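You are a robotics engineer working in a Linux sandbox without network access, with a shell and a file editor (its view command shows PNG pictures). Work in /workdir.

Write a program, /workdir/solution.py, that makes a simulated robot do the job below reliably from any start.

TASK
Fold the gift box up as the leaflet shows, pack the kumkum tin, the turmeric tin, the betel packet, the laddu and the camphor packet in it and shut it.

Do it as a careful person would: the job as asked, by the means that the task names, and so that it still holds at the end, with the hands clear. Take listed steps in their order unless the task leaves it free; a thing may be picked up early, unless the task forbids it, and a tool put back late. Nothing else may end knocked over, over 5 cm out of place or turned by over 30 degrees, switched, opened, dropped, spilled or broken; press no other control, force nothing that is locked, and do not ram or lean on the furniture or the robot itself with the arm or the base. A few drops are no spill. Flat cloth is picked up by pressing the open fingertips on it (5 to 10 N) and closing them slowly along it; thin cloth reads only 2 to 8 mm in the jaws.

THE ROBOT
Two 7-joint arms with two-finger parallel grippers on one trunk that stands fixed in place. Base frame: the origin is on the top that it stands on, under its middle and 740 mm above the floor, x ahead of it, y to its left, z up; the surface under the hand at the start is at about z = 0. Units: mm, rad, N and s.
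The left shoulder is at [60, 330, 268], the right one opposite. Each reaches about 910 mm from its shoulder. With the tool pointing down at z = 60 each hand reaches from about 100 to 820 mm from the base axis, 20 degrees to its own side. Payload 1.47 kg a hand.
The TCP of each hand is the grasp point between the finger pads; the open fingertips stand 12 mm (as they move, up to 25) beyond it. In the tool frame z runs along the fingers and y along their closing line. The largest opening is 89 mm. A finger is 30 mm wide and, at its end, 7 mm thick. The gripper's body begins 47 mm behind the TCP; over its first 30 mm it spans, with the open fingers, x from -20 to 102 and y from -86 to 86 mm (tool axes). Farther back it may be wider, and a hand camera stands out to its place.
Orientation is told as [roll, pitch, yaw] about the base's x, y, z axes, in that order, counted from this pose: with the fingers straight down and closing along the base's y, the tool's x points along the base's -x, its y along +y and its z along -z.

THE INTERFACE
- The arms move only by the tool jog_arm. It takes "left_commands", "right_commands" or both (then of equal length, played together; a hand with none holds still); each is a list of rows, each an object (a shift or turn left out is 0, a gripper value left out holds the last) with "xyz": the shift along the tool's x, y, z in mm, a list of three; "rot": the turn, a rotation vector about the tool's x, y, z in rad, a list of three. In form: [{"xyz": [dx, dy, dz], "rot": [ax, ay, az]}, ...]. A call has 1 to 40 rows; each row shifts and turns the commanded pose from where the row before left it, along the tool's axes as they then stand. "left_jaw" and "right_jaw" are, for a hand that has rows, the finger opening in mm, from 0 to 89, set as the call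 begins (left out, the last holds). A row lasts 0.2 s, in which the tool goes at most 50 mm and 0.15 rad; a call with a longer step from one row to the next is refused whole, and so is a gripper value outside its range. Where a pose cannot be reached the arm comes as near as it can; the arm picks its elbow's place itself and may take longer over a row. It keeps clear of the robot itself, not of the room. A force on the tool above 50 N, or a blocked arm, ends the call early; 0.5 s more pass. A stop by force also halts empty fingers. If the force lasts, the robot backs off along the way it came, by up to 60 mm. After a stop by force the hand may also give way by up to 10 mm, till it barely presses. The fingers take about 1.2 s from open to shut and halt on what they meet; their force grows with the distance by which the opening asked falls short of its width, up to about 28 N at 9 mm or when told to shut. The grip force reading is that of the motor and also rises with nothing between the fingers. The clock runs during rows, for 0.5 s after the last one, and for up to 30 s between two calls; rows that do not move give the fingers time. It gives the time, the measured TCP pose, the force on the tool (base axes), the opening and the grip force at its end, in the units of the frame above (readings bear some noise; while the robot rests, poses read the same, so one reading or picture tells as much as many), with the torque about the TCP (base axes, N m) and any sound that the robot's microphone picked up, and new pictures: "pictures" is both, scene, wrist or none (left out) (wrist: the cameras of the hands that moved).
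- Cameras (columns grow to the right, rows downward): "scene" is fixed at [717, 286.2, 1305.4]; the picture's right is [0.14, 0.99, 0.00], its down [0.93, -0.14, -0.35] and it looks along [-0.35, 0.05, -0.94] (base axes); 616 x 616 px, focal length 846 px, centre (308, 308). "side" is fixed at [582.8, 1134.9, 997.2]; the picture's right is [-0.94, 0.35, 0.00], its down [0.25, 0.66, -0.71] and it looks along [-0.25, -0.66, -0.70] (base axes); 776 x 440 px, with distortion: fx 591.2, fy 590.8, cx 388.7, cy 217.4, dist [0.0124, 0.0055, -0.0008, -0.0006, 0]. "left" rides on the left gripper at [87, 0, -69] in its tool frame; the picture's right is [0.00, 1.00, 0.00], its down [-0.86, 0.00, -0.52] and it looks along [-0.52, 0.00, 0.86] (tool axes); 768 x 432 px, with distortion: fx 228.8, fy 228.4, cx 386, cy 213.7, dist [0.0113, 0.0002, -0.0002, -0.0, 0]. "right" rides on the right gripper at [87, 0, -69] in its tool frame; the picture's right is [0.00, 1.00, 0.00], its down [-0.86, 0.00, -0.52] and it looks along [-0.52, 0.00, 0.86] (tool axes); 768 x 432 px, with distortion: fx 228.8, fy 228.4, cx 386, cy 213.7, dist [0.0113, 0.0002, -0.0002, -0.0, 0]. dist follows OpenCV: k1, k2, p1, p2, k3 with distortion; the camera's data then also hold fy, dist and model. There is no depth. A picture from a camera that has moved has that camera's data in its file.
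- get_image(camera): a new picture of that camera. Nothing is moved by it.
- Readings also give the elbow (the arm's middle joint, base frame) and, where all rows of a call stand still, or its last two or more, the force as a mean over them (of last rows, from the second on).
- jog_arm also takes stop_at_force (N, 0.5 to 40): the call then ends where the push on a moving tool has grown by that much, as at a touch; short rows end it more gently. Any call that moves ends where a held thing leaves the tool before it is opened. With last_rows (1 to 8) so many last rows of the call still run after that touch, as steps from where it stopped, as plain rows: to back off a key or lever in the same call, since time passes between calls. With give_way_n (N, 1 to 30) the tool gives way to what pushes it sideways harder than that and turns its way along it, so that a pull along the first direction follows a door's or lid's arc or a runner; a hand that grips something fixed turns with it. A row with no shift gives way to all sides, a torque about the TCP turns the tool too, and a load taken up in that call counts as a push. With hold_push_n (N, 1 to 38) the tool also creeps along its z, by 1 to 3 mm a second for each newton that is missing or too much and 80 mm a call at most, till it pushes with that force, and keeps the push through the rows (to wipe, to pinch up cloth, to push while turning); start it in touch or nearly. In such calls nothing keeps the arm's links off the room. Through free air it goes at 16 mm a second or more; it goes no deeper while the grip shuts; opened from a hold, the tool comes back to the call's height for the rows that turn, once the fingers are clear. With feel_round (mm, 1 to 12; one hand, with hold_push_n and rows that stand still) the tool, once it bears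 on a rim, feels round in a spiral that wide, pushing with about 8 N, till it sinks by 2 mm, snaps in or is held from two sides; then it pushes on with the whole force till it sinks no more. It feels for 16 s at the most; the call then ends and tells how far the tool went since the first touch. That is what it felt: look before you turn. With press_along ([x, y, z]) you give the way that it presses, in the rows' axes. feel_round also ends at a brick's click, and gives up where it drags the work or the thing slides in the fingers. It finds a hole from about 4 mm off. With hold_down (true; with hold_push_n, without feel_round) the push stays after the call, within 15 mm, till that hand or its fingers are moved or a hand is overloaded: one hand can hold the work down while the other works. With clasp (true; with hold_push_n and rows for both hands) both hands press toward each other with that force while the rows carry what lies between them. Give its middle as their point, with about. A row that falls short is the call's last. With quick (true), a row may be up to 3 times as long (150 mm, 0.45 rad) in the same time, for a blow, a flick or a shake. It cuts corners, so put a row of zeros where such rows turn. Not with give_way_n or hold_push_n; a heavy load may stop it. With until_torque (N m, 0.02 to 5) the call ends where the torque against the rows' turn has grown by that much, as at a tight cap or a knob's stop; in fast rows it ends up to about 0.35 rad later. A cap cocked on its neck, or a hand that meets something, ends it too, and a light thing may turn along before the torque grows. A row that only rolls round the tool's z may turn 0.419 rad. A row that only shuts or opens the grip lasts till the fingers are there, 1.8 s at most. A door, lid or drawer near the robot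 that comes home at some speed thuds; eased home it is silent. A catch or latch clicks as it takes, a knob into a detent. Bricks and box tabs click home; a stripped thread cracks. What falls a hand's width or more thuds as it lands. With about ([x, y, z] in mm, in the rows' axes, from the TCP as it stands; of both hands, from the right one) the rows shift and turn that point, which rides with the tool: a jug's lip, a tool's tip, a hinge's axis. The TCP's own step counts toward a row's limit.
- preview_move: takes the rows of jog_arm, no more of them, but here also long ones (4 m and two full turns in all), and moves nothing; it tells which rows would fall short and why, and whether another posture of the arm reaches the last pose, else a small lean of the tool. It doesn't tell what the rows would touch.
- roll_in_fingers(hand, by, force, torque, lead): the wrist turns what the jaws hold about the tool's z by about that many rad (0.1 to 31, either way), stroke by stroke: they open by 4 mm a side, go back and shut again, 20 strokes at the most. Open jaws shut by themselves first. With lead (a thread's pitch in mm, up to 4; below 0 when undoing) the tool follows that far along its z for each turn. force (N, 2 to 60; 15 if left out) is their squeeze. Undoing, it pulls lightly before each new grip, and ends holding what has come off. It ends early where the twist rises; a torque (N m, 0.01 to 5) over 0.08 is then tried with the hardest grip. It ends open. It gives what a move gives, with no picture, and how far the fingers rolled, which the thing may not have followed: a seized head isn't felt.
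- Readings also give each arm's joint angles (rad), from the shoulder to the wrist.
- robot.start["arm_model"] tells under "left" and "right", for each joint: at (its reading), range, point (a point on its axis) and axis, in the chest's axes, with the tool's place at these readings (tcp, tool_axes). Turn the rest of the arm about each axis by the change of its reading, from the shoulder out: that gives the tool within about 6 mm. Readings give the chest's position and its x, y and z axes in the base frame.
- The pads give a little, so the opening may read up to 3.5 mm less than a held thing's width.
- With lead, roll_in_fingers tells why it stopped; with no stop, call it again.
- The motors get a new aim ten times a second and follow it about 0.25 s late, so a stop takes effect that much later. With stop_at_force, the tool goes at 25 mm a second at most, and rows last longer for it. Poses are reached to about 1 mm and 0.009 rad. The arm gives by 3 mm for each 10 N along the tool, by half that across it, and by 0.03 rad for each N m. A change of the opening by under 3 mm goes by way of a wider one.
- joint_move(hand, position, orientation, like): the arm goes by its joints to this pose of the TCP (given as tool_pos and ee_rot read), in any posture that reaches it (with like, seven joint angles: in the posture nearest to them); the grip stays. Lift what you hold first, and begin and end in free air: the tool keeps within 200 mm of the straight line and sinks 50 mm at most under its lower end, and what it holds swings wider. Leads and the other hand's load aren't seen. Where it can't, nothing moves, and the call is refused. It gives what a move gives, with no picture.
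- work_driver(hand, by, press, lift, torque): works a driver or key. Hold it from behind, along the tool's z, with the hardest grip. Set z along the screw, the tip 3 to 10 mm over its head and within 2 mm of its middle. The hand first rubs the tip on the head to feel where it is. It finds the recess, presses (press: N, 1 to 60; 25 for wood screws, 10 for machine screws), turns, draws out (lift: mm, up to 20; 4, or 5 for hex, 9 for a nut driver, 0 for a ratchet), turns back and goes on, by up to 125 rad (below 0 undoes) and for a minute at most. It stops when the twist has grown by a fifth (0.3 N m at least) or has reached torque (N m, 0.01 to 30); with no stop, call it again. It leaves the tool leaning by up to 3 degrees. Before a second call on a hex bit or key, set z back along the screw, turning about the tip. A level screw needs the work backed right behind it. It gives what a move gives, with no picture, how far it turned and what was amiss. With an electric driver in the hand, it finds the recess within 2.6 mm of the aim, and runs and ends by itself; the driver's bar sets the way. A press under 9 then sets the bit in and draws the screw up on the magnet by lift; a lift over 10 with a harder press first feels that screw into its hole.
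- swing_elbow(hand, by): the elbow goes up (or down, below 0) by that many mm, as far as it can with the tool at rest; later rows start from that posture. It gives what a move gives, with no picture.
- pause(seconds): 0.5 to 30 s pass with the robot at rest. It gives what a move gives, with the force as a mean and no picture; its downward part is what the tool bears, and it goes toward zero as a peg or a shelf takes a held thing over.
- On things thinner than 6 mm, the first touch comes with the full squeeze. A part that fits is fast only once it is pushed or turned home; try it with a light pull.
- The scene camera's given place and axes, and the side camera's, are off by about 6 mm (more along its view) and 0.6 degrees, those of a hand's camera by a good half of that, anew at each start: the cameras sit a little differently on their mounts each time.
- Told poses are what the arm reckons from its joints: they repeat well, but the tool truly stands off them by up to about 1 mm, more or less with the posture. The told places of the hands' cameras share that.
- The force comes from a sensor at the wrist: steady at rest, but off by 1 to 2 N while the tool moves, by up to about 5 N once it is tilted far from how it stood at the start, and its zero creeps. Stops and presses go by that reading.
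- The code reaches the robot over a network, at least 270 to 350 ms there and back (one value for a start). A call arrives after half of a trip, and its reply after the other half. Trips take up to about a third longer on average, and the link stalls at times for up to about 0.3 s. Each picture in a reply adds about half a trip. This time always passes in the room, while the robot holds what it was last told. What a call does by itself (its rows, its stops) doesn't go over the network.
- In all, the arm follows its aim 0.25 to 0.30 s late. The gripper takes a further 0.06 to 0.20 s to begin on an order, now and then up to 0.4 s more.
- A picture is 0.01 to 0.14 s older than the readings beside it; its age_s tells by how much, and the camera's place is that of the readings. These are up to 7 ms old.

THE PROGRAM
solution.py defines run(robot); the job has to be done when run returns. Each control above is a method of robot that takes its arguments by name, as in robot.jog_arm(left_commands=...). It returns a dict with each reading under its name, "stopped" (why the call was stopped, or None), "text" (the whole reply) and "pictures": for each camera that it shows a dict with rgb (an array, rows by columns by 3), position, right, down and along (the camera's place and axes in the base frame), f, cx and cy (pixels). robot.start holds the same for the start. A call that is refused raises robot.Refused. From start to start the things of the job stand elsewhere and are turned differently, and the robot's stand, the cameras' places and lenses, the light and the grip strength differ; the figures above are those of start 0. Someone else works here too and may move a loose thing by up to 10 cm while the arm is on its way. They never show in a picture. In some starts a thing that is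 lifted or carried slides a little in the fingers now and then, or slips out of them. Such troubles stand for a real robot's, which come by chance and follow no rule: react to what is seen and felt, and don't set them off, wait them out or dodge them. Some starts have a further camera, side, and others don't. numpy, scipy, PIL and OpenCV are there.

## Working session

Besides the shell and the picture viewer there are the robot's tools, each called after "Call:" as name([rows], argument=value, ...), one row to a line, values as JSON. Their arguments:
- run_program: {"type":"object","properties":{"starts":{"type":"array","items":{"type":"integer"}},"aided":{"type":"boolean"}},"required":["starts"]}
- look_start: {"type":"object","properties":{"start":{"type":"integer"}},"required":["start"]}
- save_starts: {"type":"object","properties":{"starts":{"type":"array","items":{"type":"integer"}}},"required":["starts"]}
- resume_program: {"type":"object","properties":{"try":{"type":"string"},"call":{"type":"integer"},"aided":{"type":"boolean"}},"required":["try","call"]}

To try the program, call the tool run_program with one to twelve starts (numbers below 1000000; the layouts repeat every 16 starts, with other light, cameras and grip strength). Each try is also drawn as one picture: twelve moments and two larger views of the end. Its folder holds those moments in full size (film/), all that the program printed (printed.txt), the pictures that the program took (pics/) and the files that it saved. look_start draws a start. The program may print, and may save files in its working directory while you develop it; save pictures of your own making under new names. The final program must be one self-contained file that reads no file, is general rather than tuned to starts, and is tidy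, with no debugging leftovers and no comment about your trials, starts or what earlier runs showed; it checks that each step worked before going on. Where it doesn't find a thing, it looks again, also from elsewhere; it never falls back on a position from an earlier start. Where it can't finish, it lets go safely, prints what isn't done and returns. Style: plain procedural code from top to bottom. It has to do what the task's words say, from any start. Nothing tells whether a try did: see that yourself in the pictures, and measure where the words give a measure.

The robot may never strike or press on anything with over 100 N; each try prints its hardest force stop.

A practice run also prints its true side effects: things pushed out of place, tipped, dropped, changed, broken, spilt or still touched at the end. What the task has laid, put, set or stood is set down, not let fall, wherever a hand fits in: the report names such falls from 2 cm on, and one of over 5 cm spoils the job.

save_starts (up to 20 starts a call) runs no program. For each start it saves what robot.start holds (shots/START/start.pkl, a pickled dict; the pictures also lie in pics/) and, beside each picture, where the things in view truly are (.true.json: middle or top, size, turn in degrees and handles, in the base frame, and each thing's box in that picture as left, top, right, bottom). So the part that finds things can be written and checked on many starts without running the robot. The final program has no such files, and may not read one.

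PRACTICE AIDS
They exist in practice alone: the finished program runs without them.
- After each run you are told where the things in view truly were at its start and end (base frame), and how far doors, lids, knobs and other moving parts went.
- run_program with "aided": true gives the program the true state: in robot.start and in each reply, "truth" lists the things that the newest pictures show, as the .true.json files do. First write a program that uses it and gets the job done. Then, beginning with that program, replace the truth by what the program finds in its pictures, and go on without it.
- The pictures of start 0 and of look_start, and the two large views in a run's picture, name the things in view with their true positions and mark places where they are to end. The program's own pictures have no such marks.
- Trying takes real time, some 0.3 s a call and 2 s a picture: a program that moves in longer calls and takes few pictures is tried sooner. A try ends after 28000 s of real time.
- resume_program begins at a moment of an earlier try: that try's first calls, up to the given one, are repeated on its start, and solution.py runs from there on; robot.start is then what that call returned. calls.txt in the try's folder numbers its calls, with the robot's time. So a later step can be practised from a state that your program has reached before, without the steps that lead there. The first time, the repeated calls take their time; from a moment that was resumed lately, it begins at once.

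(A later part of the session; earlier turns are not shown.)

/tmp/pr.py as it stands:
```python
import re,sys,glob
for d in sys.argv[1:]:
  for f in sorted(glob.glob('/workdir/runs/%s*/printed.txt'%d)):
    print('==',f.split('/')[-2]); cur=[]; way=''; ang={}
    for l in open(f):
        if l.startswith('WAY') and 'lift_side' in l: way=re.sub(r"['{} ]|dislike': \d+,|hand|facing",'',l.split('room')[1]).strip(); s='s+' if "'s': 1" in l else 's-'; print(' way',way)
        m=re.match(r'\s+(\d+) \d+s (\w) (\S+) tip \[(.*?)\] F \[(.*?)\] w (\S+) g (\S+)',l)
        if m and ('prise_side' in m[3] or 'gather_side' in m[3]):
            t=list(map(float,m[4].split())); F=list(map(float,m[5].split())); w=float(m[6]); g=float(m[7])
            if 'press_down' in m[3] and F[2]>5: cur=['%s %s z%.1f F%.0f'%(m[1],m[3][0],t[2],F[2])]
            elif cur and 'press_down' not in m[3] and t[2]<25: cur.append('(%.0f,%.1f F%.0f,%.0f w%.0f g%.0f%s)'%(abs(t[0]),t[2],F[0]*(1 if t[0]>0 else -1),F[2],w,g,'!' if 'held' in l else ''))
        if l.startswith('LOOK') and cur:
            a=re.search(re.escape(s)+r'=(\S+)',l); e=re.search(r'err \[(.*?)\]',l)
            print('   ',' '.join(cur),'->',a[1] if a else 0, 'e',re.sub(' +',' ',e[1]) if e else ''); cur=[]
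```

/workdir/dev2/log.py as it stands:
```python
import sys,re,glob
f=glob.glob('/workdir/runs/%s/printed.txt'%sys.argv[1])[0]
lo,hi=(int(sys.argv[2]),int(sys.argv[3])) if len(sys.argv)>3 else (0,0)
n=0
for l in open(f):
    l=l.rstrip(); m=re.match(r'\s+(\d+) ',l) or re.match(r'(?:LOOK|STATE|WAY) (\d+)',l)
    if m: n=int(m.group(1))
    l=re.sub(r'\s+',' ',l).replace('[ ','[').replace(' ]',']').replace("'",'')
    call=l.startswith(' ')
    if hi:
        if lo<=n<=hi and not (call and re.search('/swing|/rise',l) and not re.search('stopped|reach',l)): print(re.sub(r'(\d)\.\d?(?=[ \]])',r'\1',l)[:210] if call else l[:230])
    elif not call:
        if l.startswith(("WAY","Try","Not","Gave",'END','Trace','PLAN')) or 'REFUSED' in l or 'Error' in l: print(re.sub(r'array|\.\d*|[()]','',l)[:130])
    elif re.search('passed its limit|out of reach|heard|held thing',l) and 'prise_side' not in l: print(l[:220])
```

Call:
run_program(starts=[4,15,3], aided=true)

```text
start 4: the program ran to its end; ended at 231 s after 108 calls; force stops 0; side effects: none; picture: runs/103_start4/film.png
truly, at the start (base frame, mm): gift box middle [232.0, 244.0, 2.0], turned 166.0 degrees; kumkum tin middle [236.0, 559.0, 19.0], turned 68.0 degrees; gift box inside top [232.0, 243.0, 3.0], turned 166.0 degrees; turmeric tin middle [245.0, 641.0, 19.0], turned 72.0 degrees; betel packet middle [82.0, 588.0, 19.0], turned 80.0 degrees; laddu middle [166.0, 615.0, 24.0], turned 76.0 degrees; camphor packet middle [96.0, 674.0, 19.0], turned 84.0 degrees; gift box leaflet middle [516.0, 175.0, 133.0], turned -98.0 degrees; gift box left back ear middle [334.0, 128.0, 2.0], turned to 0.0 degrees (shut 90.0, open 0.0); gift box left lid wing middle [303.0, 45.0, 2.0], turned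 to 0.0 degrees (shut 90.0, open 0.0); gift box left side middle [356.0, 214.0, 2.0], turned to 0.0 degrees (shut 90.0, open 0.0); purple felt board middle [166.0, 615.0, 5.0], turned 78.0 degrees; gift box left front ear middle [377.0, 302.0, 2.0], turned to -0.0 degrees (shut 90.0, open 0.0); gift box back wall middle [211.0, 157.0, 2.0], turned to -0.0 degrees (shut 90.0, open 0.0); gift box lid middle [191.0, 75.0, 2.0], turned to -0.0 degrees (shut 90.0, open 0.0); gift box lid flap middle [172.0, -3.0, 2.0], turned to 0.0 degrees (shut 90.0, open 0.0)
truly, at the end (base frame, mm): gift box middle [367.0, -155.0, 2.0], turned 85.0 degrees; kumkum tin middle [236.0, 559.0, 19.0], turned 68.0 degrees; gift box inside top [366.0, -155.0, 3.0], turned 85.0 degrees; turmeric tin middle [245.0, 641.0, 19.0], turned 72.0 degrees; betel packet middle [82.0, 588.0, 19.0], turned 80.0 degrees; laddu middle [166.0, 615.0, 24.0], turned 76.0 degrees; camphor packet middle [96.0, 674.0, 19.0], turned 84.0 degrees; gift box right side middle [377.0, -44.0, 25.0], turned to 67.1 degrees (shut 90.0, open 0.0); gift box right back ear middle [288.0, -36.0, 25.0], turned to 0.2 degrees (shut 90.0, open 0.0); gift box right front ear middle [466.0, -52.0, 25.0], turned to 0.4 degrees (shut 90.0, open 0.0); gift box back wall middle [278.0, -147.0, 2.0], turned to -0.0 degrees (shut 90.0, open 0.0); gift box right lid wing middle [201.0, -24.0, 2.0], turned to 0.9 degrees (shut 90.0, open 0.0); gift box front wall middle [457.0, -163.0, 2.0], turned to 0.0 degrees (shut 90.0, open 0.0); gift box wall top middle [485.0, -165.0, 2.0], turned to 0.0 degrees (shut 90.0, open 0.0); gift box lid middle [194.0, -140.0, 2.0], turned to -0.0 degrees (shut 90.0, open 0.0); gift box left side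 middle [358.0, -259.0, 27.0], turned to 83.0 degrees (shut 90.0, open 0.0)
truly, parts that move: gift box left back ear turns from 90 (shut) to 0 (open) degrees: 0 at the start, -23.3 to 0.2 on the way, -7.5 at the end; gift box left lid wing turns from 90 (shut) to 0 (open) degrees: 0 at the start, 0 to 0.1 on the way, 0.1 at the end; gift box left side turns from 90 (shut) to 0 (open) degrees: 0 at the start, 0 to 146.8 on the way, 83 at the end; gift box left front ear turns from 90 (shut) to 0 (open) degrees: -0 at the start, -23.1 to -0 on the way, -7.3 at the end; gift box back wall turns from 90 (shut) to 0 (open) degrees: -0 at the start, -0.5 to 0.3 on the way, -0 at the end; gift box lid turns from 90 (shut) to 0 (open) degrees: -0 at the start, -0.2 to 0.2 on the way, -0 at the end; gift box lid flap turns from 90 (shut) to 0 (open) degrees: 0 at the start, 0 to 0 on the way, 0 at the end; gift box inner wall turns from 90 (shut) to 0 (open) degrees: -0 at the start, -0 to -0 on the way, 0 at the end
] F [-0.5 -0.1 -0.1] w 70.5 g 0.0 
  83 184s l travel/swing tip [128.3  25.  118.5] F [-0.6 -0.3  0.4] w 70.5 g 0.1 
LOOK 85 ['s', 'l'] [ 365.8 -170.2   85.3] err [-1.2  0.1  0.3] share 0.83 hits 96 cpu 0.9 s+=4/1 s-=87/84 e-+=0/-8 e--=0/-7
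WAY 85 lift_side room 29 {'hand': 'left', 'dislike': 5, 's': 1, 'y': 25, 'facing': 1}
  86 188s l lift_side/prise_side tip [125.5  22.9 117. ] F [-0.7  0.   0.1] w 64.5 g 0.1 
  87 190s l prise_side/press_down tip [128.4  24.5   7.1] F [-0.5 -0.1  0.4] w 64.5 g 0.1 
  88 192s l press_down/touch_down tip [128.   25.    2.3] F [-0.3 -0.   0.7] w 64.5 g 0.3 stopped in row 6 (left hand): the force on the tool changed 
  89 194s l prise_side/press_down tip [127.4  24.9   2.1] F [ 3.   3.4 11.4] w 65.6 g 3.5 
  90 196s l prise_side/press_down tip [127.2  24.9   1.9] F [ 3.8  5.4 17.3] w 66.4 g 5.9 
  91 198s l lift_side/prise_side tip [128.9  22.6   1.7] F [ 8.9  3.7 21.6] w 46.7 g 8.4 
  92 204s l lift_side/prise_side tip [118.6  22.1  18.9] F [ 3.9  0.2 18.2] w 48.3 g 11.5 
  93 207s l lift_side/prise_side tip [126.8  25.6  41.2] F [-0.9 -0.6  0.3] w 69.7 g 0.1 
LOOK 95 ['s', 'l'] [ 365.5 -173.3   85.2] err [-0.4  0.4  0.2] share 0.77 hits 46 cpu 0.8 s+=18/17 s-=87
  96 210s l lift_side/gather_side tip [129.4  25.3  39.5] F [-0.5 -0.2  0.2] w 63.7 g 0.1 
  97 211s l gather_side/press_down tip [125.1  24.7   8.3] F [-0.8 -0.2  0.5] w 63.7 g 0.1 
  98 214s l press_down/touch_down tip [125.5  24.7   3.2] F [ 0.3 -0.1  1.1] w 63.7 g 0.0 stopped in row 6 (left hand): the force on the tool changed 
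  99 215s l gather_side/press_down tip [123.   24.7   1.9] F [-1.2  1.3  5.9] w 64.5 g 1.7 
  100 216s l gather_side/press_down tip [122.   24.3   1.3] F [-2.1  1.7  7.6] w 64.8 g 2.5 
  101 218s l gather_side/press_down tip [121.5  24.3   1. ] F [-2.1  1.8 10.2] w 65.1 g 3.7 
  102 220s l lift_side/gather_side tip [128.2  22.4   4.8] F [ 6.5  3.8 20.8] w 39.2 g 25.2 
  103 222s l lift_side/gather_side tip [135.8  23.7  20.4] F [-2.3  0.2  7.6] w 18.1 g 22.5 
  104 225s l do_steps/lift_side tip [122.4  24.9  35.5] F [-0.2 -0.1  0.2] w 3.2 g 22.4 
  105 227s l do_steps/lift_side tip [118.6  25.   39.8] F [-0.2 -0.   0.3] w 69.7 g 0.2 
  106 230s l do_steps/lift_side tip [126.3  25.5 118.5] F [-0.9 -0.2  0.2] w 69.7 g 0.0 
LOOK 108 ['s', 'l'] [ 366.2 -159.9   85.1] err [-4.9  0.3  0.1] share 0.79 hits 124 cpu 2.9 s+=64/67 s-=90/83
END gifts [700. 193.  19.] [782. 191.  19.] [715. 349.  19.] [750. 267.  24.] [802. 342.  19.]
END 108 230s

start 15: the program ran to its end; ended at 190 s after 100 calls; force stops 0; side effects: none; picture: runs/103_start15/film.png
truly, at the start (base frame, mm): gift box middle [257.0, -212.0, 2.0], turned 112.0 degrees; kumkum tin middle [233.0, -478.0, 19.0], turned -113.0 degrees; gift box inside top [255.0, -213.0, 3.0], turned 112.0 degrees; turmeric tin middle [222.0, -560.0, 19.0], turned -109.0 degrees; betel packet middle [385.0, -509.0, 19.0], turned -101.0 degrees; laddu middle [302.0, -535.0, 24.0], turned -105.0 degrees; camphor packet middle [370.0, -595.0, 19.0], turned -97.0 degrees; gift box inner wall middle [393.0, -156.0, 2.0], turned to -0.0 degrees (shut 90.0, open 0.0); gift box right front ear middle [291.0, -60.0, 2.0], turned to -0.0 degrees (shut 90.0, open 0.0); gift box wall top middle [366.0,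 -167.0, 2.0], turned to -0.0 degrees (shut 90.0, open 0.0); gift box front wall middle [340.0, -178.0, 2.0], turned to -0.0 degrees (shut 90.0, open 0.0); gift box right side middle [208.0, -94.0, 2.0], turned to 0.0 degrees (shut 90.0, open 0.0); gift box left front ear middle [388.0, -295.0, 2.0], turned to -0.0 degrees (shut 90.0, open 0.0); gift box right back ear middle [126.0, -129.0, 2.0], turned to 0.0 degrees (shut 90.0, open 0.0); gift box left side middle [305.0, -330.0, 2.0], turned to 0.0 degrees (shut 90.0, open 0.0); gift box back wall middle [174.0, -246.0, 2.0], turned to -0.0 degrees (shut 90.0, open 0.0)
truly, at the end (base frame, mm): gift box middle [266.0, -227.0, 2.0], turned 112.0 degrees; kumkum tin middle [233.0, -478.0, 19.0], turned -113.0 degrees; gift box inside top [265.0, -228.0, 3.0], turned 112.0 degrees; turmeric tin middle [222.0, -560.0, 19.0], turned -109.0 degrees; betel packet middle [385.0, -509.0, 19.0], turned -101.0 degrees; laddu middle [302.0, -535.0, 24.0], turned -105.0 degrees; camphor packet middle [370.0, -595.0, 19.0], turned -97.0 degrees; gift box left side middle [307.0, -331.0, 25.0], turned to 67.1 degrees (shut 90.0, open 0.0); gift box left back ear middle [224.0, -364.0, 25.0], turned to 0.2 degrees (shut 90.0, open 0.0); gift box left front ear middle [391.0, -298.0, 25.0], turned to 0.3 degrees (shut 90.0, open 0.0); gift box back wall middle [183.0, -260.0, 2.0], turned to 0.0 degrees (shut 90.0, open 0.0); gift box front wall middle [350.0, -194.0, 2.0], turned to 0.0 degrees (shut 90.0, open 0.0); gift box wall top middle [377.0, -184.0, 2.0], turned to -0.0 degrees (shut 90.0, open 0.0); gift box left lid wing middle [144.0, -400.0, 2.0], turned to 1.0 degrees (shut 90.0, open 0.0); gift box inner wall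 middle [403.0, -173.0, 2.0], turned to 0.0 degrees (shut 90.0, open 0.0); purple felt board middle [302.0, -535.0, 5.0], turned -103.0 degrees
truly, parts that move: gift box inner wall turns from 90 (shut) to 0 (open) degrees: -0 at the start, -0 to -0 on the way, 0 at the end; gift box right front ear turns from 90 (shut) to 0 (open) degrees: -0 at the start, -23.3 to -0 on the way, -7.6 at the end; gift box wall top turns from 90 (shut) to 0 (open) degrees: -0 at the start, -0 to -0 on the way, -0 at the end; gift box front wall turns from 90 (shut) to 0 (open) degrees: -0 at the start, -0 to 0.5 on the way, 0 at the end; gift box right side turns from 90 (shut) to 0 (open) degrees: 0 at the start, 0 to 146.9 on the way, 77.3 at the end; gift box left front ear turns from 90 (shut) to 0 (open) degrees: -0 at the start, -0 to 0.3 on the way, 0.3 at the end; gift box right back ear turns from 90 (shut) to 0 (open) degrees: 0 at the start, -23.5 to 0.1 on the way, -7.8 at the end; gift box left side turns from 90 (shut) to 0 (open) degrees: 0 at the start, 0 to 122.3 on the way, 67.1 at the end
  75 146s r lift_side/gather_side tip [-135.6   -1.8   39.2] F [-0.1  0.3 -0.2] w 63.2 g 0.0 
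  76 147s r gather_side/press_down tip [-126.9   -0.3    7.5] F [ 0.6  0.2 -0.3] w 63.2 g 0.0 
  77 149s r press_down/touch_down tip [-126.5    0.6    3.1] F [-0.3  0.   0.7] w 63.2 g 0.0 stopped in row 5 (right hand): the force on the tool changed
  78 151s r gather_side/press_down tip [-125.7    0.3    2.1] F [2.5 3.2 9.9] w 64.8 g 3.5 
  79 153s r lift_side/gather_side tip [-132.5   -4.1    6.5] F [-4.   2.7 19.3] w 33.2 g 23.8 
  80 155s r lift_side/gather_side tip [-140.1   -1.2   17.7] F [0.3 1.4 7.9] w 16.5 g 26.5 
  81 158s r do_steps/lift_side tip [-122.4   -1.9   38.9] F [-0.1  2.  12.7] w 14.3 g 21.7 
  82 161s r do_steps/lift_side tip [-117.4   -2.5   45.2] F [0.3 0.3 0. ] w 69.7 g 0.0 
  83 163s r do_steps/lift_side tip [-127.1    1.9  113.1] F [-0.1  0.   0.2] w 69.7 g 0.0 
LOOK 85 ['s', 'r'] [ 265.6 -221.   110.1] err [-0.2 -0.5  0.1] share 0.91 hits 124 cpu 2.3 s+=81 s-=39/35
STATE 85 163s
  86 168s r travel/rise tip [-129.4    6.8  118.6] F [-0.2 -0.   0. ] w 69.7 g 0.0 
  87 169s r travel/swing tip [-127.6   -0.4  117.6] F [-0.2 -0.2  0. ] w 69.7 g 0.0 
LOOK 89 ['s', 'r'] [ 265.2 -220.1  110.1] err [ 0.8 -0.5  0.1] share 0.87 hits 110 cpu 0.3 s+=84 s-=37/35
WAY 89 lift_side room 34 {'hand': 'right', 'dislike': 0, 's': -1, 'y': 0, 'facing': -1}
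  90 171s r lift_side/gather_side tip [-128.4   -0.3  116.1] F [0.  0.  0.1] w 63.7 g 0.0 
  91 173s r gather_side/press_down tip [-126.3    0.3    7.7] F [-0.1  0.   0.1] w 63.7 g 0.1 
  92 175s r press_down/touch_down tip [-126.5    0.1    3.3] F [0.2 0.2 0.9] w 63.7 g 0.3 stopped in row 6 (right hand): the force on the tool changed
  93 176s r gather_side/press_down tip [-125.9   -0.2    1.9] F [ 2.5  3.1 10.1] w 65.1 g 3.6 
  94 179s r lift_side/gather_side tip [-129.    -2.7    2.9] F [ 3.7 -0.6  6.9] w 7.6 g 8.6 
  95 180s r lift_side/gather_side tip [-139.6   -0.5   15.1] F [-0.   0.5  0. ] w 2.7 g 8.8 
  96 184s r do_steps/lift_side tip [-129.2   -2.6   11.5] F [-1.1 -0.3  6.1] w 5.1 g 10.5 
  97 186s r do_steps/lift_side tip [-124.3   -3.8   16.9] F [-0.9  0.1  2.9] w 71.3 g 0.1 
  98 189s r do_steps/lift_side tip [-126.1   -0.7  117.2] F [-0.2 -0.   0. ] w 70.5 g 0.1 
LOOK 100 ['s', 'r'] [ 267.4 -227.5  111.4] err [-1.  -1.1 -0.6] share 0.88 hits 131 cpu 0.8 s+=81/77 s-=71/67
END gifts [-220.  125.   19.] [-292.  166.   19.] [-306.   -5.   19.] [-299.   82.   24.] [-380.   41.   19.]
END 100 189s

start 3: the program ran to its end; ended at 185 s after 99 calls; force stops 0; side effects: none; picture: runs/103_start3/film.png
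truly, at the start (base frame, mm): gift box middle [503.0, -683.0, 2.0], turned -18.0 degrees; kumkum tin middle [337.0, -252.0, 19.0], turned -122.0 degrees; gift box inside top [503.0, -681.0, 3.0], turned -18.0 degrees; turmeric tin middle [314.0, -331.0, 19.0], turned -118.0 degrees; betel packet middle [483.0, -306.0, 19.0], turned -110.0 degrees; laddu middle [397.0, -318.0, 24.0], turned -114.0 degrees; camphor packet middle [455.0, -389.0, 19.0], turned -106.0 degrees; gift box left back ear middle [410.0, -559.0, 2.0], turned to 0.0 degrees (shut 90.0, open 0.0); gift box left lid wing middle [448.0, -478.0, 2.0], turned to 0.0 degrees (shut 90.0, open 0.0); gift box left side middle [382.0, -643.0, 2.0], turned to 0.0 degrees (shut 90.0, open 0.0); purple felt board middle [397.0, -318.0, 5.0], turned -112.0 degrees; gift box back wall middle [530.0, -598.0, 2.0], turned to -0.0 degrees (shut 90.0, open 0.0); gift box lid middle [557.0, -517.0, 2.0], turned to -0.0 degrees (shut 90.0, open 0.0); gift box lid flap middle [582.0, -441.0, 2.0], turned to -0.0 degrees (shut 90.0, open 0.0); gift box left front ear middle [354.0, -729.0, 2.0], turned to -0.0 degrees (shut 90.0, open 0.0); gift box front wall middle [475.0, -768.0, 2.0], turned to -0.0 degrees (shut 90.0, open 0.0)
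truly, at the end (base frame, mm): gift box middle [479.0, -663.0, 2.0], turned -51.0 degrees; kumkum tin middle [330.0, -242.0, 19.0], turned -123.0 degrees; gift box inside top [480.0, -662.0, 3.0], turned -51.0 degrees; turmeric tin middle [306.0, -321.0, 19.0], turned -119.0 degrees; betel packet middle [474.0, -299.0, 19.0], turned -111.0 degrees; laddu middle [388.0, -310.0, 24.0], turned -115.0 degrees; camphor packet middle [444.0, -380.0, 19.0], turned -107.0 degrees; gift box right side middle [550.0, -751.0, 24.0], turned to 62.3 degrees (shut 90.0, open 0.0); gift box right back ear middle [620.0, -695.0, 24.0], turned to 0.2 degrees (shut 90.0, open 0.0); gift box right front ear middle [480.0, -807.0, 24.0], turned to 0.6 degrees (shut 90.0, open 0.0); gift box back wall middle [549.0, -607.0, 2.0], turned to 0.0 degrees (shut 90.0, open 0.0); gift box front wall middle [409.0, -719.0, 2.0], turned to -0.0 degrees (shut 90.0, open 0.0); gift box wall top middle [386.0, -737.0, 2.0], turned to 0.8 degrees (shut 90.0, open 0.0); gift box right lid wing middle [690.0, -642.0, 2.0], turned to 0.1 degrees (shut 90.0, open 0.0); gift box inner wall middle [364.0, -755.0, 2.0], turned to 0.9 degrees (shut 90.0, open 0.0); gift box left side middle [414.0, -581.0, 27.0], turned to 82.9 degrees (shut 90.0, open 0.0)
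truly, parts that move: gift box left back ear turns from 90 (shut) to 0 (open) degrees: 0 at the start, -20.1 to 0.1 on the way, -5.5 at the end; gift box left lid wing turns from 90 (shut) to 0 (open) degrees: 0 at the start, 0 to 0.1 on the way, 0.1 at the end; gift box left side turns from 90 (shut) to 0 (open) degrees: 0 at the start, 0 to 145.4 on the way, 82.9 at the end; gift box back wall turns from 90 (shut) to 0 (open) degrees: -0 at the start, -4.7 to 0.1 on the way, 0 at the end; gift box lid turns from 90 (shut) to 0 (open) degrees: -0 at the start, -2.6 to -0 on the way, -0 at the end; gift box lid flap turns from 90 (shut) to 0 (open) degrees: -0 at the start, -0 to -0 on the way, -0 at the end; gift box left front ear turns from 90 (shut) to 0 (open) degrees: -0 at the start, -19.9 to 0.2 on the way, -5.4 at the end; gift box front wall turns from 90 (shut) to 0 (open) degrees: -0 at the start, -0 to 1.3 on the way, -0 at the end
hare 0.91 hits 174 cpu 0.3 s-=87/84 e-+=-0/-6 e--=-0/-5
  74 139s r travel/swing tip [127.5   0.1 111.9] F [-0.5 -0.5  0.2] w 36.0 g 0.1 
LOOK 76 ['s', 'r'] [ 472.9 -658.5  310.2] err [-0.4  0.3  0.2] share 0.93 hits 163 cpu 0.3 s-=87
WAY 76 lift_side room 37 {'hand': 'right', 'dislike': 0, 's': 1, 'y': 0, 'facing': 1}
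  77 142s r lift_side/prise_side tip [127.8   0.7 116.7] F [-0.5 -0.5  0.3] w 64.0 g 0.0 
  78 143s r prise_side/press_down tip [127.8   0.    6.4] F [-0.2 -0.7  0.5] w 64.0 g 0.1 
  79 145s r press_down/touch_down tip [128.7  -0.    2.7] F [-0.6 -0.7  1.6] w 64.0 g 0.1 stopped in row 7 (right hand): the force on the tool changed
  80 147s r prise_side/press_down tip [129.6  -0.2   1.7] F [-1.4 -1.2  7.9] w 64.8 g 2.3 
  81 148s r prise_side/press_down tip [130.2  -0.2   1.6] F [-3.2 -1.1 13.6] w 66.0 g 5.1 
  82 149s r prise_side/press_down tip [130.6   0.2   1.5] F [-4.6 -2.1 17. ] w 66.4 g 6.6 
  83 151s r lift_side/prise_side tip [133.6  -0.3   2.1] F [ 1.2 -1.2 16.1] w 48.4 g 8.9 
  84 158s r lift_side/prise_side tip [126.2  -0.1  19.7] F [ 4.2 -0.8 14.4] w 48.4 g 8.2 
  85 160s r lift_side/prise_side tip [126.2  -0.4  41.8] F [-0.5 -0.5  0.5] w 69.6 g 0.0 
LOOK 87 ['s', 'r'] [ 468.9 -653.1  309.9] err [-0.7  0.4 -0.1] share 0.88 hits 136 cpu 0.3 s+=18/18 s-=86
  88 163s r lift_side/gather_side tip [132.6  -0.2  39.7] F [-0.7 -0.3  0.6] w 63.6 g 0.0 
  89 165s r gather_side/press_down tip [125.6   0.7   8.8] F [-0.2 -0.4  0.4] w 63.6 g 0.0 
  90 167s r press_down/touch_down tip [125.9   0.8   3.5] F [-0.7 -0.3  1.3] w 63.6 g 0.4 stopped in row 8 (right hand): the force on the tool changed
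  91 169s r gather_side/press_down tip [126.3   0.7   3.4] F [-1.1 -0.1  6. ] w 64.4 g 1.7 
  92 170s r gather_side/press_down tip [126.6   0.6   3. ] F [-2.5 -0.3  8.4] w 64.8 g 2.9 
  93 172s r lift_side/gather_side tip [135.9  -0.1   9.1] F [ 4.9 -0.7 14.5] w 31.6 g 22.4 
  94 175s r lift_side/gather_side tip [139.4   0.2  20.5] F [-2.5 -0.5  8.6] w 17.6 g 26.1 
  95 178s r do_steps/lift_side tip [124.   -0.5  39.8] F [-3.5 -0.6 10.5] w 13.2 g 27.7 
  96 181s r do_steps/lift_side tip [119.   -0.4  43.1] F [-0.3 -0.3 -0.4] w 69.6 g 0.1 
  97 184s r do_steps/lift_side tip [125.7  -0.6 112.3] F [-0.3 -0.1  0.6] w 69.6 g 0.1 
LOOK 99 ['s', 'r'] [ 479.3 -662.   308.5] err [-0.6  0.9 -0.5] share 0.94 hits 155 cpu 0.8 s+=64/62 s-=86/83
END gifts [-421.  149.   19.] [-375.   81.   19.] [-286.  225.   19.] [-332.  151.   24.] [-242.  151.   19.]
END 99 184s
```

```bash
cd /workdir; python3 /tmp/pr.py 103_ | cut -c1-170; python3 dev2/log.py 103_start3 20 76 | grep -v "press_down\|touch_down" | cut -c1-200
```

```text
== 103_start15
 way 38:right,s:1,y:0,:-1
    23 p z0.9 F19 (134,1.2 F7,21 w48 g11) (123,15.8 F7,18 w51 g17) -> 14/15 e -0.8 0.4 -0.3
    32 g z2.0 F9 (133,6.7 F6,19 w34 g24) (139,18.1 F-0,9 w18 g26) -> 46/44 e -0.4 -0.5 -0.7
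 way 37:right,s:-1,y:0,:-1
    68 p z1.0 F20 (133,1.3 F8,24 w48 g12) (120,12.7 F-1,1 w58 g1!) (121,10.7 F-2,4 w46 g0) -> 15/12 e -0.4 -0.4 -0.7
    78 g z2.1 F10 (132,6.5 F4,19 w33 g24) (140,17.7 F-0,8 w16 g26) -> 39/35 e -0.2 -0.5 0.1
 way 34:right,s:-1,y:0,:-1
    93 g z1.9 F10 (129,2.9 F-4,7 w8 g9) (140,15.1 F0,0 w3 g9) -> 71/67 e -1. -1.1 -0.6
== 103_start3
 way 85:right,s:-1,y:0,:-1
    15 p z1.7 F17 (129,1.7 F10,24 w49 g13) (120,18.3 F5,19 w49 g11) -> 15/16 e  0.5 -0.1 -0.3
    25 g z1.4 F8 (127,5.4 F8,20 w38 g27) (135,19.4 F-1,8 w18 g27) -> 69/66 e  0.3 0.5 -0.4
 way 37:right,s:1,y:0,:1
    82 p z1.5 F17 (134,2.1 F1,16 w48 g9) (126,19.7 F4,14 w48 g8) -> 18/18 e -0.7 0.4 -0.1
    92 g z3.0 F8 (136,9.1 F5,14 w32 g22) (139,20.5 F-2,9 w18 g26) -> 64/62 e -0.6 0.9 -0.5
== 103_start4
 way 19:left,s:-1,y:25,:1
    23 p z1.0 F18 (135,1.6 F4,17 w48 g11) (127,19.0 F3,19 w48 g13) -> 19/18 e  0. 1.1 -0.1
    32 g z1.8 F12 (134,5.8 F0,20 w36 g23) (138,18.0 F-3,8 w20 g25) -> 55/53 e 0.1 1. 0.1
 way 29:left,s:1,y:25,:1
    90 p z1.9 F17 (129,1.7 F9,22 w47 g8) (119,18.9 F4,18 w48 g12) -> 18/17 e -0.4 0.4 0.2
    101 g z1.0 F10 (128,4.8 F6,21 w39 g25) (136,20.4 F-2,8 w18 g22) -> 64/67 e -4.9 0.3 0.1
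LOOK 20 [s, r] [508.4 -684.3 341.7] err [0.5 -0.1 -0.3] share 0.91 hits 181 cpu 0.3 s-=15/16
 21 42s r lift_side/gather_side tip [-132 -0 39] F [0 -0 0] w 62 g 0.0
 26 50s r lift_side/gather_side tip [-127 -1 5] F [-8 2 20] w 37 g 26.7
 27 52s r lift_side/gather_side tip [-135 -0 19] F [0 2 8] w 18 g 26.6
 28 55s r do_steps/lift_side tip [-121 -0 36] F [1 -2 0] w 3 g 17.8
 29 58s r do_steps/lift_side tip [-117 -0 40] F [-0 -0 0] w 70 g 0.1
 30 60s r do_steps/lift_side tip [-126 -0 115] F [-0 -0 0] w 70 g 0.1
LOOK 32 [s, r] [493.5 -681.6 340.6] err [0.3 0.5 -0.4] share 0.93 hits 206 cpu 1.1 s-=69/66
STATE 32 60s
LOOK 35 [s, r] [493.4 -681.8 340.6] err [0.3 0.3 -0.4] share 0.91 hits 206 cpu 0.3 s-=69/66
WAY 35 crease_side room 17 {hand: right, dislike: 0, s: -1, facing: -1}
 36 66s r crease_side/pinch_side tip [-112 -0 75] F [-0 -0 0] w 48 g 0.1
 37 67s r crease_side/pinch_side tip [-112 -0 15] F [-0 -0 0] w 48 g 0.1
 38 70s r pinch_side/pinch tip [-101 0 18] F [-0 -0 0] w 2 g 25.1
 39 72s r do_steps/crease_side tip [-90 -0 15] F [-0 -0 0] w 2 g 24.9
 40 74s r do_steps/crease_side tip [-101 -0 18] F [0 -0 0] w 2 g 24.5
 41 76s r do_steps/crease_side tip [-105 0 18] F [-0 -0 0] w 40 g 0.0
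 42 77s r do_steps/crease_side tip [-104 0 38] F [0 -0 0] w 40 g 0.0
 43 79s r crease_side/pinch tip [-100 0 39] F [0 0 2] w 3 g 25.0
 44 81s r do_steps/crease_side tip [-76 0 29] F [-0 -0 3] w 2 g 25.0
 45 83s r do_steps/crease_side tip [-71 -0 27] F [-1 -0 2] w 11 g 0.4
 46 88s r do_steps/crease_side tip [-59 -0 18] F [-1 -0 13] w 12 g 5.0
 47 91s r do_steps/crease_side tip [-102 -0 37] F [-0 -0 0] w 11 g 0.1
 48 92s r crease_side/let_go tip [-101 -0 37] F [-0 -0 0] w 30 g 0.1
LOOK 51 [s, r] [504.4 -687.6 340.6] err [0.3 0.5 -0.4] share 0.89 hits 193 cpu 1.4 s-=80/77 e-+=0/-6 e--=-0/-5
STATE 51 94s
PLAN lift 0 room 36 cpu 3.8 (right, side, -1, -1, 6, array([504.4, -687.6, 340.6]), array([474.4, -657.6, 310.6]))
LOOK 55 [s, r] [504.4 -687.5 340.6] err [0.2 0.6 -0.4] share 0.50 hits 176 cpu 2.6 s-=88/77 e-+=0/-6 e--=-0/-5
 56 107s l do_steps/free_hands tip [-320 558 307] F [-0 0 0] w 88 g 0.1
 57 108s l do_steps/free_hands tip [-320 558 307] F [0 0 0] w 88 g 0.1
 58 110s r do_steps/free_hands tip [-101 0 114] F [-0 -0 0] w 55 g 0.2
 59 110s r do_steps/free_hands tip [-101 0 114] F [-0 -0 0] w 55 g 0.1
Trying again, as the box cannot be made out.
LOOK 62 [s, l, r] [503.6 -688.5 340.5] err [-0.2 -0.6 -0.5] share 0.91 hits 300 cpu 1.9 s-=80/77 e-+=0/-6 e--=-0/-5
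STATE 62 110s
PLAN lift 0 room 36 cpu 4.2 (right, side, -1, 1, 6, array([503.6, -688.5, 340.5]), array([473.6, -658.5, 310.5]))
LOOK 65 [s, r] [503.4 -687.3 340.8] err [-0.8 0.5 -0.2] share 0.90 hits 162 cpu 0.7 s-=81/77 e-+=-0/-6 e--=-0/-5
 66 126s r move_box/pinch_side tip [-104 0 75] F [-0 -0 0] w 42 g 0.0
 67 128s r move_box/pinch_side tip [-103 -0 18] F [-0 -0 0] w 42 g 0.0
 68 129s r pinch_side/pinch tip [-101 0 18] F [0 -0 0] w 2 g 25.3
 69 132s r prepare/move_box tip [-125 68 18] F [-0 -0 1] w 2 g 24.8
 70 134s r move_box/let_go tip [-101 0 18] F [-0 -0 0] w 36 g 0.2
LOOK 73 [s, r] [473.7 -658.2 310.2] err [-0.1 1. 0.2] share 0.91 hits 174 cpu 0.3 s-=87/84 e-+=-0/-6 e--=-0/-5
LOOK 76 [s, r] [472.9 -658.5 310.2] err [-0.4 0.3 0.2] share 0.93 hits 163 cpu 0.3 s-=87
WAY 76 lift_side room 37 {hand: right, dislike: 0, s: 1, y: 0, facing: 1}
```

```bash
cd /workdir; cat src/b_vision.py
```

```text
# ---------------------------------------------------------------- pictures

CAMERAS = ("scene", "left", "right")
MOUNT_SPREAD = np.repeat([5.0, 0.5, 3.0, 0.3, 3.0, 0.3], 3)  # each camera's shift and turn on its mount


def prepared(name, picture):
    """Adds the colour measures that do not depend on brightness to a picture, and where the arms are."""
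    rgb = cv2.GaussianBlur(picture["rgb"].astype(np.float32), (0, 0), 0.7) + 6
    red, green = np.log(rgb[..., 0] / rgb[..., 1]), np.log(rgb[..., 1] / rgb[..., 2])
    return dict(picture, name=name, red=red, green=green, yellow=green - np.abs(red), light=rgb.max(2),
                arms=[posture(hand, measured(hand))[2] for hand in HANDS])


def take(name):
    return prepared(name, job.robot.get_image(camera=name)["pictures"][name])


def camera(picture, mounts=None):
    """The place and the axes of a picture's camera, corrected for how it sits on its mount."""
    at = 6 * CAMERAS.index(picture["name"])
    mount = (job.mounts if mounts is None else mounts)[at:at + 6]
    axes = np.stack([picture["right"], picture["down"], picture["along"]], 1)
    return picture["position"] + axes @ mount[:3], axes @ Rotation.from_rotvec(np.radians(mount[3:])).as_matrix()


def project(picture, points, mounts=None):
    position, axes = camera(picture, mounts)
    local = (points - position) @ axes
    flat = local[..., :2] / np.maximum(local[..., 2:], 5)
    flat = flat * lens(picture, flat)
    return flat * (picture["f"], picture.get("fy", picture["f"])) + (picture["cx"], picture["cy"])


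def lens(picture, flat):
    k1, k2 = picture.get("dist", (0, 0))[:2]
    square = np.minimum(dot(flat, flat), 4)[..., None]
    return 1 + k1 * square + k2 * square ** 2


def unproject(picture, pixels, z):
    """The points at height z that these pixels show."""
    position, axes = camera(picture)
    flat = (np.asarray(pixels, float) - (picture["cx"], picture["cy"])) / (picture["f"], picture.get("fy", picture["f"]))
    flat = flat / lens(picture, flat / lens(picture, flat))
    rays = flat @ axes[:, :2].T + axes[:, 2]
    return position + rays * ((z - position[2]) / np.minimum(rays[..., 2], -1e-3))[..., None]


def sample(image, pixels, outside=0.0):
    """The image's values at an n x m x 2 array of pixels."""
    parts = [cv2.remap(image, np.clip(part, -9, 9999).astype(np.float32), None, cv2.INTER_LINEAR, borderValue=outside)
             for part in np.array_split(pixels, len(pixels) // 30000 + 1)]
    return np.concatenate(parts)


def blobs(mask, least):
    """The middles of a mask's patches, largest first."""
    _, _, stats, middles = cv2.connectedComponentsWithStats(mask.astype(np.uint8))
    areas = stats[1:, cv2.CC_STAT_AREA]
    return middles[1:][[k for k in np.argsort(-areas) if areas[k] >= least]]


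def best_spot(merit, spots, steps):
    """The spot (x, y, yaw) of the highest merit, searched among spots and then about the best in finer steps."""
    for step in steps:
        spots = (spots[np.argsort(-merit(spots))[:4], None] + lattice(*[range(-2, 3)] * 3) * step).reshape(-1, 3)
    merits = merit(spots)
    return spots[merits.argmax()], merits.max()


def match(pictures, images, inside, outside, spots, steps):
    """The spot where the images are set at a thing's inside points and clear at its outside points; each scores up to 1."""
    def merit(spots):
        return sum(sign * sample(image, project(picture, carried(placed(spots), points))).mean(1)
                   for picture, image in zip(pictures, images) for sign, points in ((1, inside), (-1, outside)))

    return best_spot(merit, spots, steps)


# ---------------------------------------------------------------- finding the box

def outlines(picture, spot, folds, mounts=None):
    """The mask of where the box would be in a picture."""
    mask = np.zeros(picture["yellow"].shape, np.float32)
    for panel in panel_corners(folds):
        outline = project(picture, carried(placed(spot), panel), mounts)
        cv2.fillPoly(mask, [np.int32(np.clip(outline, -9999, 9999) * 8)], 1, shift=3)
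    return mask


def evidence(picture):
    """How much each pixel speaks for or against card; the dark ones and those behind an arm tell nothing."""
    against = np.float32(picture["light"] > 40)
    for balls in picture["arms"]:
        depths = (balls - picture["position"]) @ picture["along"]
        pixels = np.int32(np.clip(project(picture, balls), -9999, 9999)).tolist()
        for k in np.flatnonzero(np.minimum(depths[:-1], depths[1:]) > 100):
            cv2.line(against, pixels[k], pixels[k + 1], 0, int(2.2 * RADII[k] * picture["f"] / depths[k]) + 1)
    return np.where(picture["yellow"] > 0.55, 1, -0.6 * against)


def search_box(pictures, folds, near=None):
    """A rough spot of the box, searched near a spot or else about the largest yellow patches."""
    images = [(picture["yellow"] > 0.55).astype(np.float32) for picture in pictures]
    corners = panel_corners(folds)
    inside = np.concatenate([0.8 * panel + 0.2 * panel.mean(0) for panel in corners] + [[panel.mean(0) for panel in corners]])
    shadow = np.zeros((700, 700), np.uint8)
    for panel in corners:
        cv2.fillPoly(shadow, [np.int32(panel[:, :2] + 350)], 1)
    border = cv2.findContours(cv2.dilate(shadow, np.ones((33, 33))), cv2.RETR_EXTERNAL, cv2.CHAIN_APPROX_NONE)[0][0]
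    outside = np.pad(border[::28, 0] - 350.0, ((0, 0), (0, 1)))
    if near is None:
        middles = np.concatenate([unproject(picture, blobs(image, 1000)[:2], 20) for picture, image in zip(pictures, images)])
        spots = middles[:, None] * (1, 1, 0) + lattice(range(-140, 141, 20), range(-140, 141, 20), range(0, 360, 10))
        spots = np.unique(np.round(spots.reshape(-1, 3) / (20, 20, 10)), axis=0) * (20, 20, 10)
    else:
        spots = near + lattice(range(-120, 121, 15), range(-120, 121, 15), range(-35, 36, 7))
    return match(pictures, images, inside, outside, spots, [(7, 7, 3), (2, 2, 1)])[0] if len(spots) else None


def box_rims(state):
    """The rims of all panels in the base frame: points, points 1 mm along, and points on the card's face."""
    poses = panel_poses(dict(zip(HINGES, state[3:])))
    rims = [[carried(poses[name], points + offset) for offset in (0, along, Z * CARD / 2)]
            for name, (points, along) in RIMS.items()]
    return carried(placed(state[:3]), np.concatenate(rims, 1))


def box_edges(picture, state, mounts, reach):
    """Follows the box's expected silhouette and finds the yellow edge within reach pixels of it.

    Gives the rim points found, their outward normals, where along these they belong, and at how many points
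    the yellow goes on beyond the silhouette.
    """
    pixels, ahead, face = project(picture, box_rims(state), mounts)
    normals = unit(ahead - pixels)[:, ::-1] * (1, -1)
    covered = outlines(picture, state[:3], dict(zip(HINGES, state[3:])), mounts)
    beside = sample(covered, pixels[:, None] + normals[:, None] * [[-7], [-3], [3], [7]], 0.5)
    outward = np.sign(beside[:, :2].sum(1) - beside[:, 2:].sum(1))
    sought = np.flatnonzero(np.abs(beside[:, :2].sum(1) - beside[:, 2:].sum(1)) > 1.9)
    if len(sought) == 0:
        return sought, np.zeros((0, 2)), np.zeros(0), 0
    normals = (normals * outward[:, None])[sought]
    thickness = np.abs(dot((face - pixels)[sought], normals))
    steps = np.arange(-reach - 3, reach + 4)
    lines = pixels[sought, None] + normals[:, None] * (thickness[:, None] + steps)[..., None]
    yellow = np.clip(sample(picture["yellow"], lines), 0.1, 0.8)
    drop = yellow[:, :-6] + yellow[:, 1:-5] - yellow[:, 5:-1] - yellow[:, 6:]
    best = (drop - 0.01 * np.abs(steps[3:-3])).argmax(1)
    window = np.take_along_axis(yellow, best[:, None] + np.arange(7), 1)
    inner, outer = window[:, 0], window[:, 6]
    edge = steps[best] + ((window[:, 1:6] - outer[:, None]).sum(1) / np.maximum(inner - outer, 0.1)) + 0.5
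    lit = np.take_along_axis(sample(picture["light"], lines), best[:, None] + 6, 1)[:, 0] > 32
    found = (inner > 0.55) & (inner - outer > 0.3) & lit
    goals = dot(pixels[sought], normals) + edge
    return sought[found], normals[found], goals[found], np.sum(yellow[:, reach + 6] > 0.55)


def fit_box(pictures, spot, folds):
    """Fits the box's spot, its hinge angles and the cameras' mounts to the yellow edges in the pictures."""
    expected = np.concatenate([spot, [folds[name] for name in HINGES], job.mounts])
    spread = np.array([40, 40, 20] + [4 if name in job.settled else 8 if folds[name] > 5 else 1 for name in HINGES])
    size = len(spread)
    prior = np.zeros((len(expected),) * 2)
    prior[:size, :size] = np.diag(spread ** -2.0)
    prior[size:, size:] = job.mount_weight
    values = expected.copy()
    for reach in (14, 14, 9, 6, 4, 3, 3):
        edges = [box_edges(picture, values[:size], values[size:], reach) for picture in pictures]

        def misses(trial):
            points = box_rims(trial[:size])[0]
            return np.concatenate([dot(project(picture, points[index], trial[size:]), normals) - goals
                                   for picture, (index, normals, goals, _) in zip(pictures, edges)])

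        miss = misses(values)
        slopes = np.stack([(misses(values + step) - miss) / 0.05 for step in 0.05 * np.eye(len(values))], 1)
        change = np.zeros(len(values))
        for _ in range(4):
            trust = 1 / (1 + ((miss + slopes @ change) / (0.25 * reach)) ** 2) ** 2 / (0.7 * reach) ** 2
            weight = slopes.T @ (slopes * trust[:, None]) + prior
            change = np.linalg.solve(weight, prior @ (expected - values) - slopes.T @ (trust * miss))
        values += change
    doubt = np.linalg.inv(weight)
    hits = np.sum(np.abs(miss + slopes @ change) < 1.2)
    return SimpleNamespace(
        spot=values[:3], folds=dict(zip(HINGES, values[3:size])), mounts=values[size:],
        mount_weight=np.linalg.inv(doubt[size:, size:]), doubt=np.sqrt(np.diag(doubt))[:size],
        hits=hits, share=hits / (hits + 2 * sum(edge[3] for edge in edges) + 10))


# ---------------------------------------------------------------- finding the leaflet and the board

def on_leaflet(cells):
    """Points of the leaning sheet, given across it and up it from its foot, in the leaflet's frame."""
    return np.array([(u, t * sin(LEAFLET_TILT) - 90, t * cos(LEAFLET_TILT) + 4) for u, t in cells])


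def find_leaflet(pictures):
    """The leaflet's spot, by its two rows of four yellow drawings above a row of two."""
    drawings = [(u, t) for u in (-153, -51, 51, 153) for t in (130, 214)] + [(-102, 45), (102, 45)]
    inside = on_leaflet([(u + du, t + dt) for u, t in drawings for du, dt in ((-20, -6), (20, 6), (0, 14), (0, -14))])
    outside = on_leaflet([(u, t) for u in (-204, -102, 0, 102, 204) for t in (90, 130, 172, 214, 256)]
                         + [(u, t) for u in (-153, -51, 51, 153) for t in (90, 172, 270)]
                         + [(u, 45) for u in (-185, -20, 20, 185)])
    images = [np.clip((picture["yellow"] - 0.15) / 0.25, 0, 1) for picture in pictures]
    spots = []
    for picture in pictures:
        middles = blobs((picture["yellow"] > 0.33) & (picture["light"] > 40), 150)[:14]
        for drawing in on_leaflet(drawings):
            for yaw in range(0, 360, 5):
                spots.append((unproject(picture, middles, drawing[2]) - carried(turn(Z, yaw), [drawing])) * (1, 1, 0) + Z * yaw)
    spots = np.concatenate(spots)
    if len(spots) == 0:
        return None, 0
    return match(pictures, images, inside, outside, spots, [(6, 6, 2), (2, 2, 1)])


def purple(picture):
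    return (picture["green"] < -0.15) & (picture["red"] > 0.08) & (picture["red"] < 0.55)


def find_board(pictures):
    images = [purple(picture).astype(np.float32) for picture in pictures]
    middles = np.concatenate([unproject(picture, blobs(image, 300)[:1], BOARD_TOP) for picture, image in zip(pictures, images)])
    if len(middles) == 0:
        return None, 0
    spots = middles[:, None] * (1, 1, 0) + lattice(range(-80, 81, 16), range(-80, 81, 16), range(0, 180, 10))
    inside = np.concatenate([rim(rectangle(-80 + k, 80 - k, -120 + k, 120 - k), 20, BOARD_TOP)[0] for k in (6, 30)])
    outside = rim(rectangle(-88, 88, -128, 128), 20, BOARD_TOP)[0]
    return match(pictures, images, inside, outside, spots.reshape(-1, 3), [(5, 5, 3), (2, 2, 1)])


def find_room_bearing(picture, leaflet):
    """The direction of the table's edges and the walls: that of the long straight lines, near the leaflet's own."""
    cells = lattice(range(-700, 701, 4), range(-1000, 301, 4), [0]).reshape(351, -1, 3)
    plain = cv2.erode(np.uint8((picture["yellow"] < 0.33) & ~purple(picture)), np.ones((9, 9)))
    sheet = on_leaflet(rectangle(-230, 230, -20, 320))
    cv2.fillPoly(plain, [np.int32(np.clip(project(picture, carried(placed(leaflet), sheet)), -9999, 9999))], 0)
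    scores = {}
    for yaw in leaflet[2] + np.arange(-15, 16):
        pixels = project(picture, carried(placed([*leaflet[:2], yaw]), cells))
        shade = np.log(sample(picture["light"], pixels, 1.0))
        valid = cv2.erode(sample(np.float32(plain), pixels), np.ones((5, 5))) > 0.99
        lines = [(np.clip(np.gradient(shade, axis=axis), -0.04, 0.04) * valid).sum(1 - axis) for axis in (0, 1)]
        scores[yaw] = sum((np.diff(line) ** 2).sum() for line in lines)
    return max(scores, key=scores.get)


def find_seam(pictures):
    """Where along the room the brown side table ends, or None if that cannot be seen."""
    along, across = np.arange(-job.table[2] - 300, job.table[0], 5), np.arange(30 - job.table[3], job.table[1] - 30, 10)
    cells = (lattice(along, across) @ job.room_axes[:, :2].T).reshape(len(along), -1, 3)
    steps = np.zeros((len(along) - 12, len(across)))
    for picture in pictures:
        pixels = project(picture, cells)
        red, green = (sample(picture[measure], pixels, -1.0) for measure in ("red", "green"))
        brown, pale = (red > 0.22) & (green > 0.1) & (green < 0.6), (np.abs(red) < 0.17) & (green > 0.1) & (green < 0.5)
        steps = np.maximum(steps, brown[:-12] & brown[4:-8] & pale[8:-4] & pale[12:])
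    counts = np.convolve(steps.sum(1), np.ones(3) / 3, "same")
    return along[counts.argmax() + 6] if counts.max() >= 12 else None


# ---------------------------------------------------------------- finding the gifts

def tint(picture, gift):
    """How much each pixel has of a gift's colour, passing over its lettering and leaving out the leaflet."""
    def ramp(measure, none, full):
        return np.clip((picture[measure] - none) / (full - none), 0, 1)

    colour = ramp("light", 15, 30) * {
        "kumkum tin": lambda: ramp("red", 0.4, 0.56) * ramp("green", 0.7, 0.45) * ramp("green", -0.25, -0.1),
        "turmeric tin": lambda: ramp("green", 0.45, 0.75) * ramp("red", 0.4, 0.28) * ramp("red", -0.15, 0)
        * (1 - cv2.dilate(outlines(picture, job.spot, job.folds), np.ones((7, 7)))),
        "betel packet": lambda: ramp("red", -0.03, -0.22) * ramp("green", 0.05, 0.2),
        "laddu": lambda: ramp("red", 0.26, 0.38) * ramp("green", 0.45, 0.7),
        "camphor packet": lambda: ramp("green", 0.32, 0.04) * ramp("green", -0.25, -0.1) * ramp("red", 0.24, 0.14)
        * ramp("red", -0.24, -0.14) * ramp("light", 40, 70),
    }[gift]()
    sheet = carried(job.leaflet, on_leaflet(rectangle(-235, 235, -25, 330)))
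    if ((sheet - picture["position"]) @ picture["along"]).min() > 20:
        cv2.fillPoly(colour, [np.int32(np.clip(project(picture, sheet), -9999, 9999))], 0)
    return cv2.morphologyEx(colour, cv2.MORPH_CLOSE, np.ones((5, 5)))


def gift_outline(gift, margin=0):
    """Points round a gift's foot, so far outside it."""
    length, width, _ = np.array(GIFTS[gift][0]) / 2 + margin
    if "packet" in gift:
        return np.array([(length * x, width * y, 0) for x, y, _ in rim(rectangle(-1, 1, -1, 1), 0.5)[0]])
    return np.array([(length * cos(angle), width * sin(angle), 0) for angle in np.arange(0, 360, 22.5)])


def within(frame, points, half_width, half_depth):
    return (np.abs(carried(np.linalg.inv(frame), points * (1, 1, 0))[:, :2]) < (half_width, half_depth)).all(1)


def gift_poses(spots):
    """The poses of gifts at these spots, their feet on the board, on the box's floor or on the table."""
    poses = placed(spots)
    poses[:, 2, 3] = np.select([within(job.board, spots, 80, 120), within(placed(job.spot), spots, SIDE_X, WALL_Y)], [BOARD_TOP, CARD])
    return poses


def find_gift(pictures, gift, near, reach):
    """The spot within reach of a point where the pictures best show the gift's silhouette in its colour, and the score."""
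    images, height = [tint(picture, gift) for picture in pictures], GIFTS[gift][0][2]
    levels = (0.4 * height, 0.6 * height) if gift == "laddu" else (0, height)

    def merit(spots):
        poses = gift_poses(spots)
        return sum(weight * np.minimum(*[sample(image, project(picture, carried(poses, gift_outline(gift, margin) + z * Z))) for z in levels]).mean(1)
                   for picture, image in zip(pictures, images) for margin, weight in ((-9, 0.4), (-3, 0.6), (3, -0.6), (8, -0.4)))

    around = np.arange(-reach, reach + 1, 7)
    spots = lattice(around + near[0], around + near[1], range(0, 180, 30 if "packet" in gift else 180))
    tops = gift_poses(spots)[:, None, :3, 3] + Z * levels[1]
    likely = sum(sample(cv2.blur(image, (5, 5)), project(picture, tops))[:, 0] for picture, image in zip(pictures, images)) > 0.25
    likely &= ~within(job.leaflet, spots, LEAFLET_WIDTH / 2 + 20, LEAFLET_DEPTH / 2 + 20) & (on_table(tops) > -150)
    return best_spot(merit, spots[likely], [(2.5, 2.5, 7), (0.8, 0.8, 2)]) if likely.any() else (None, 0)
```

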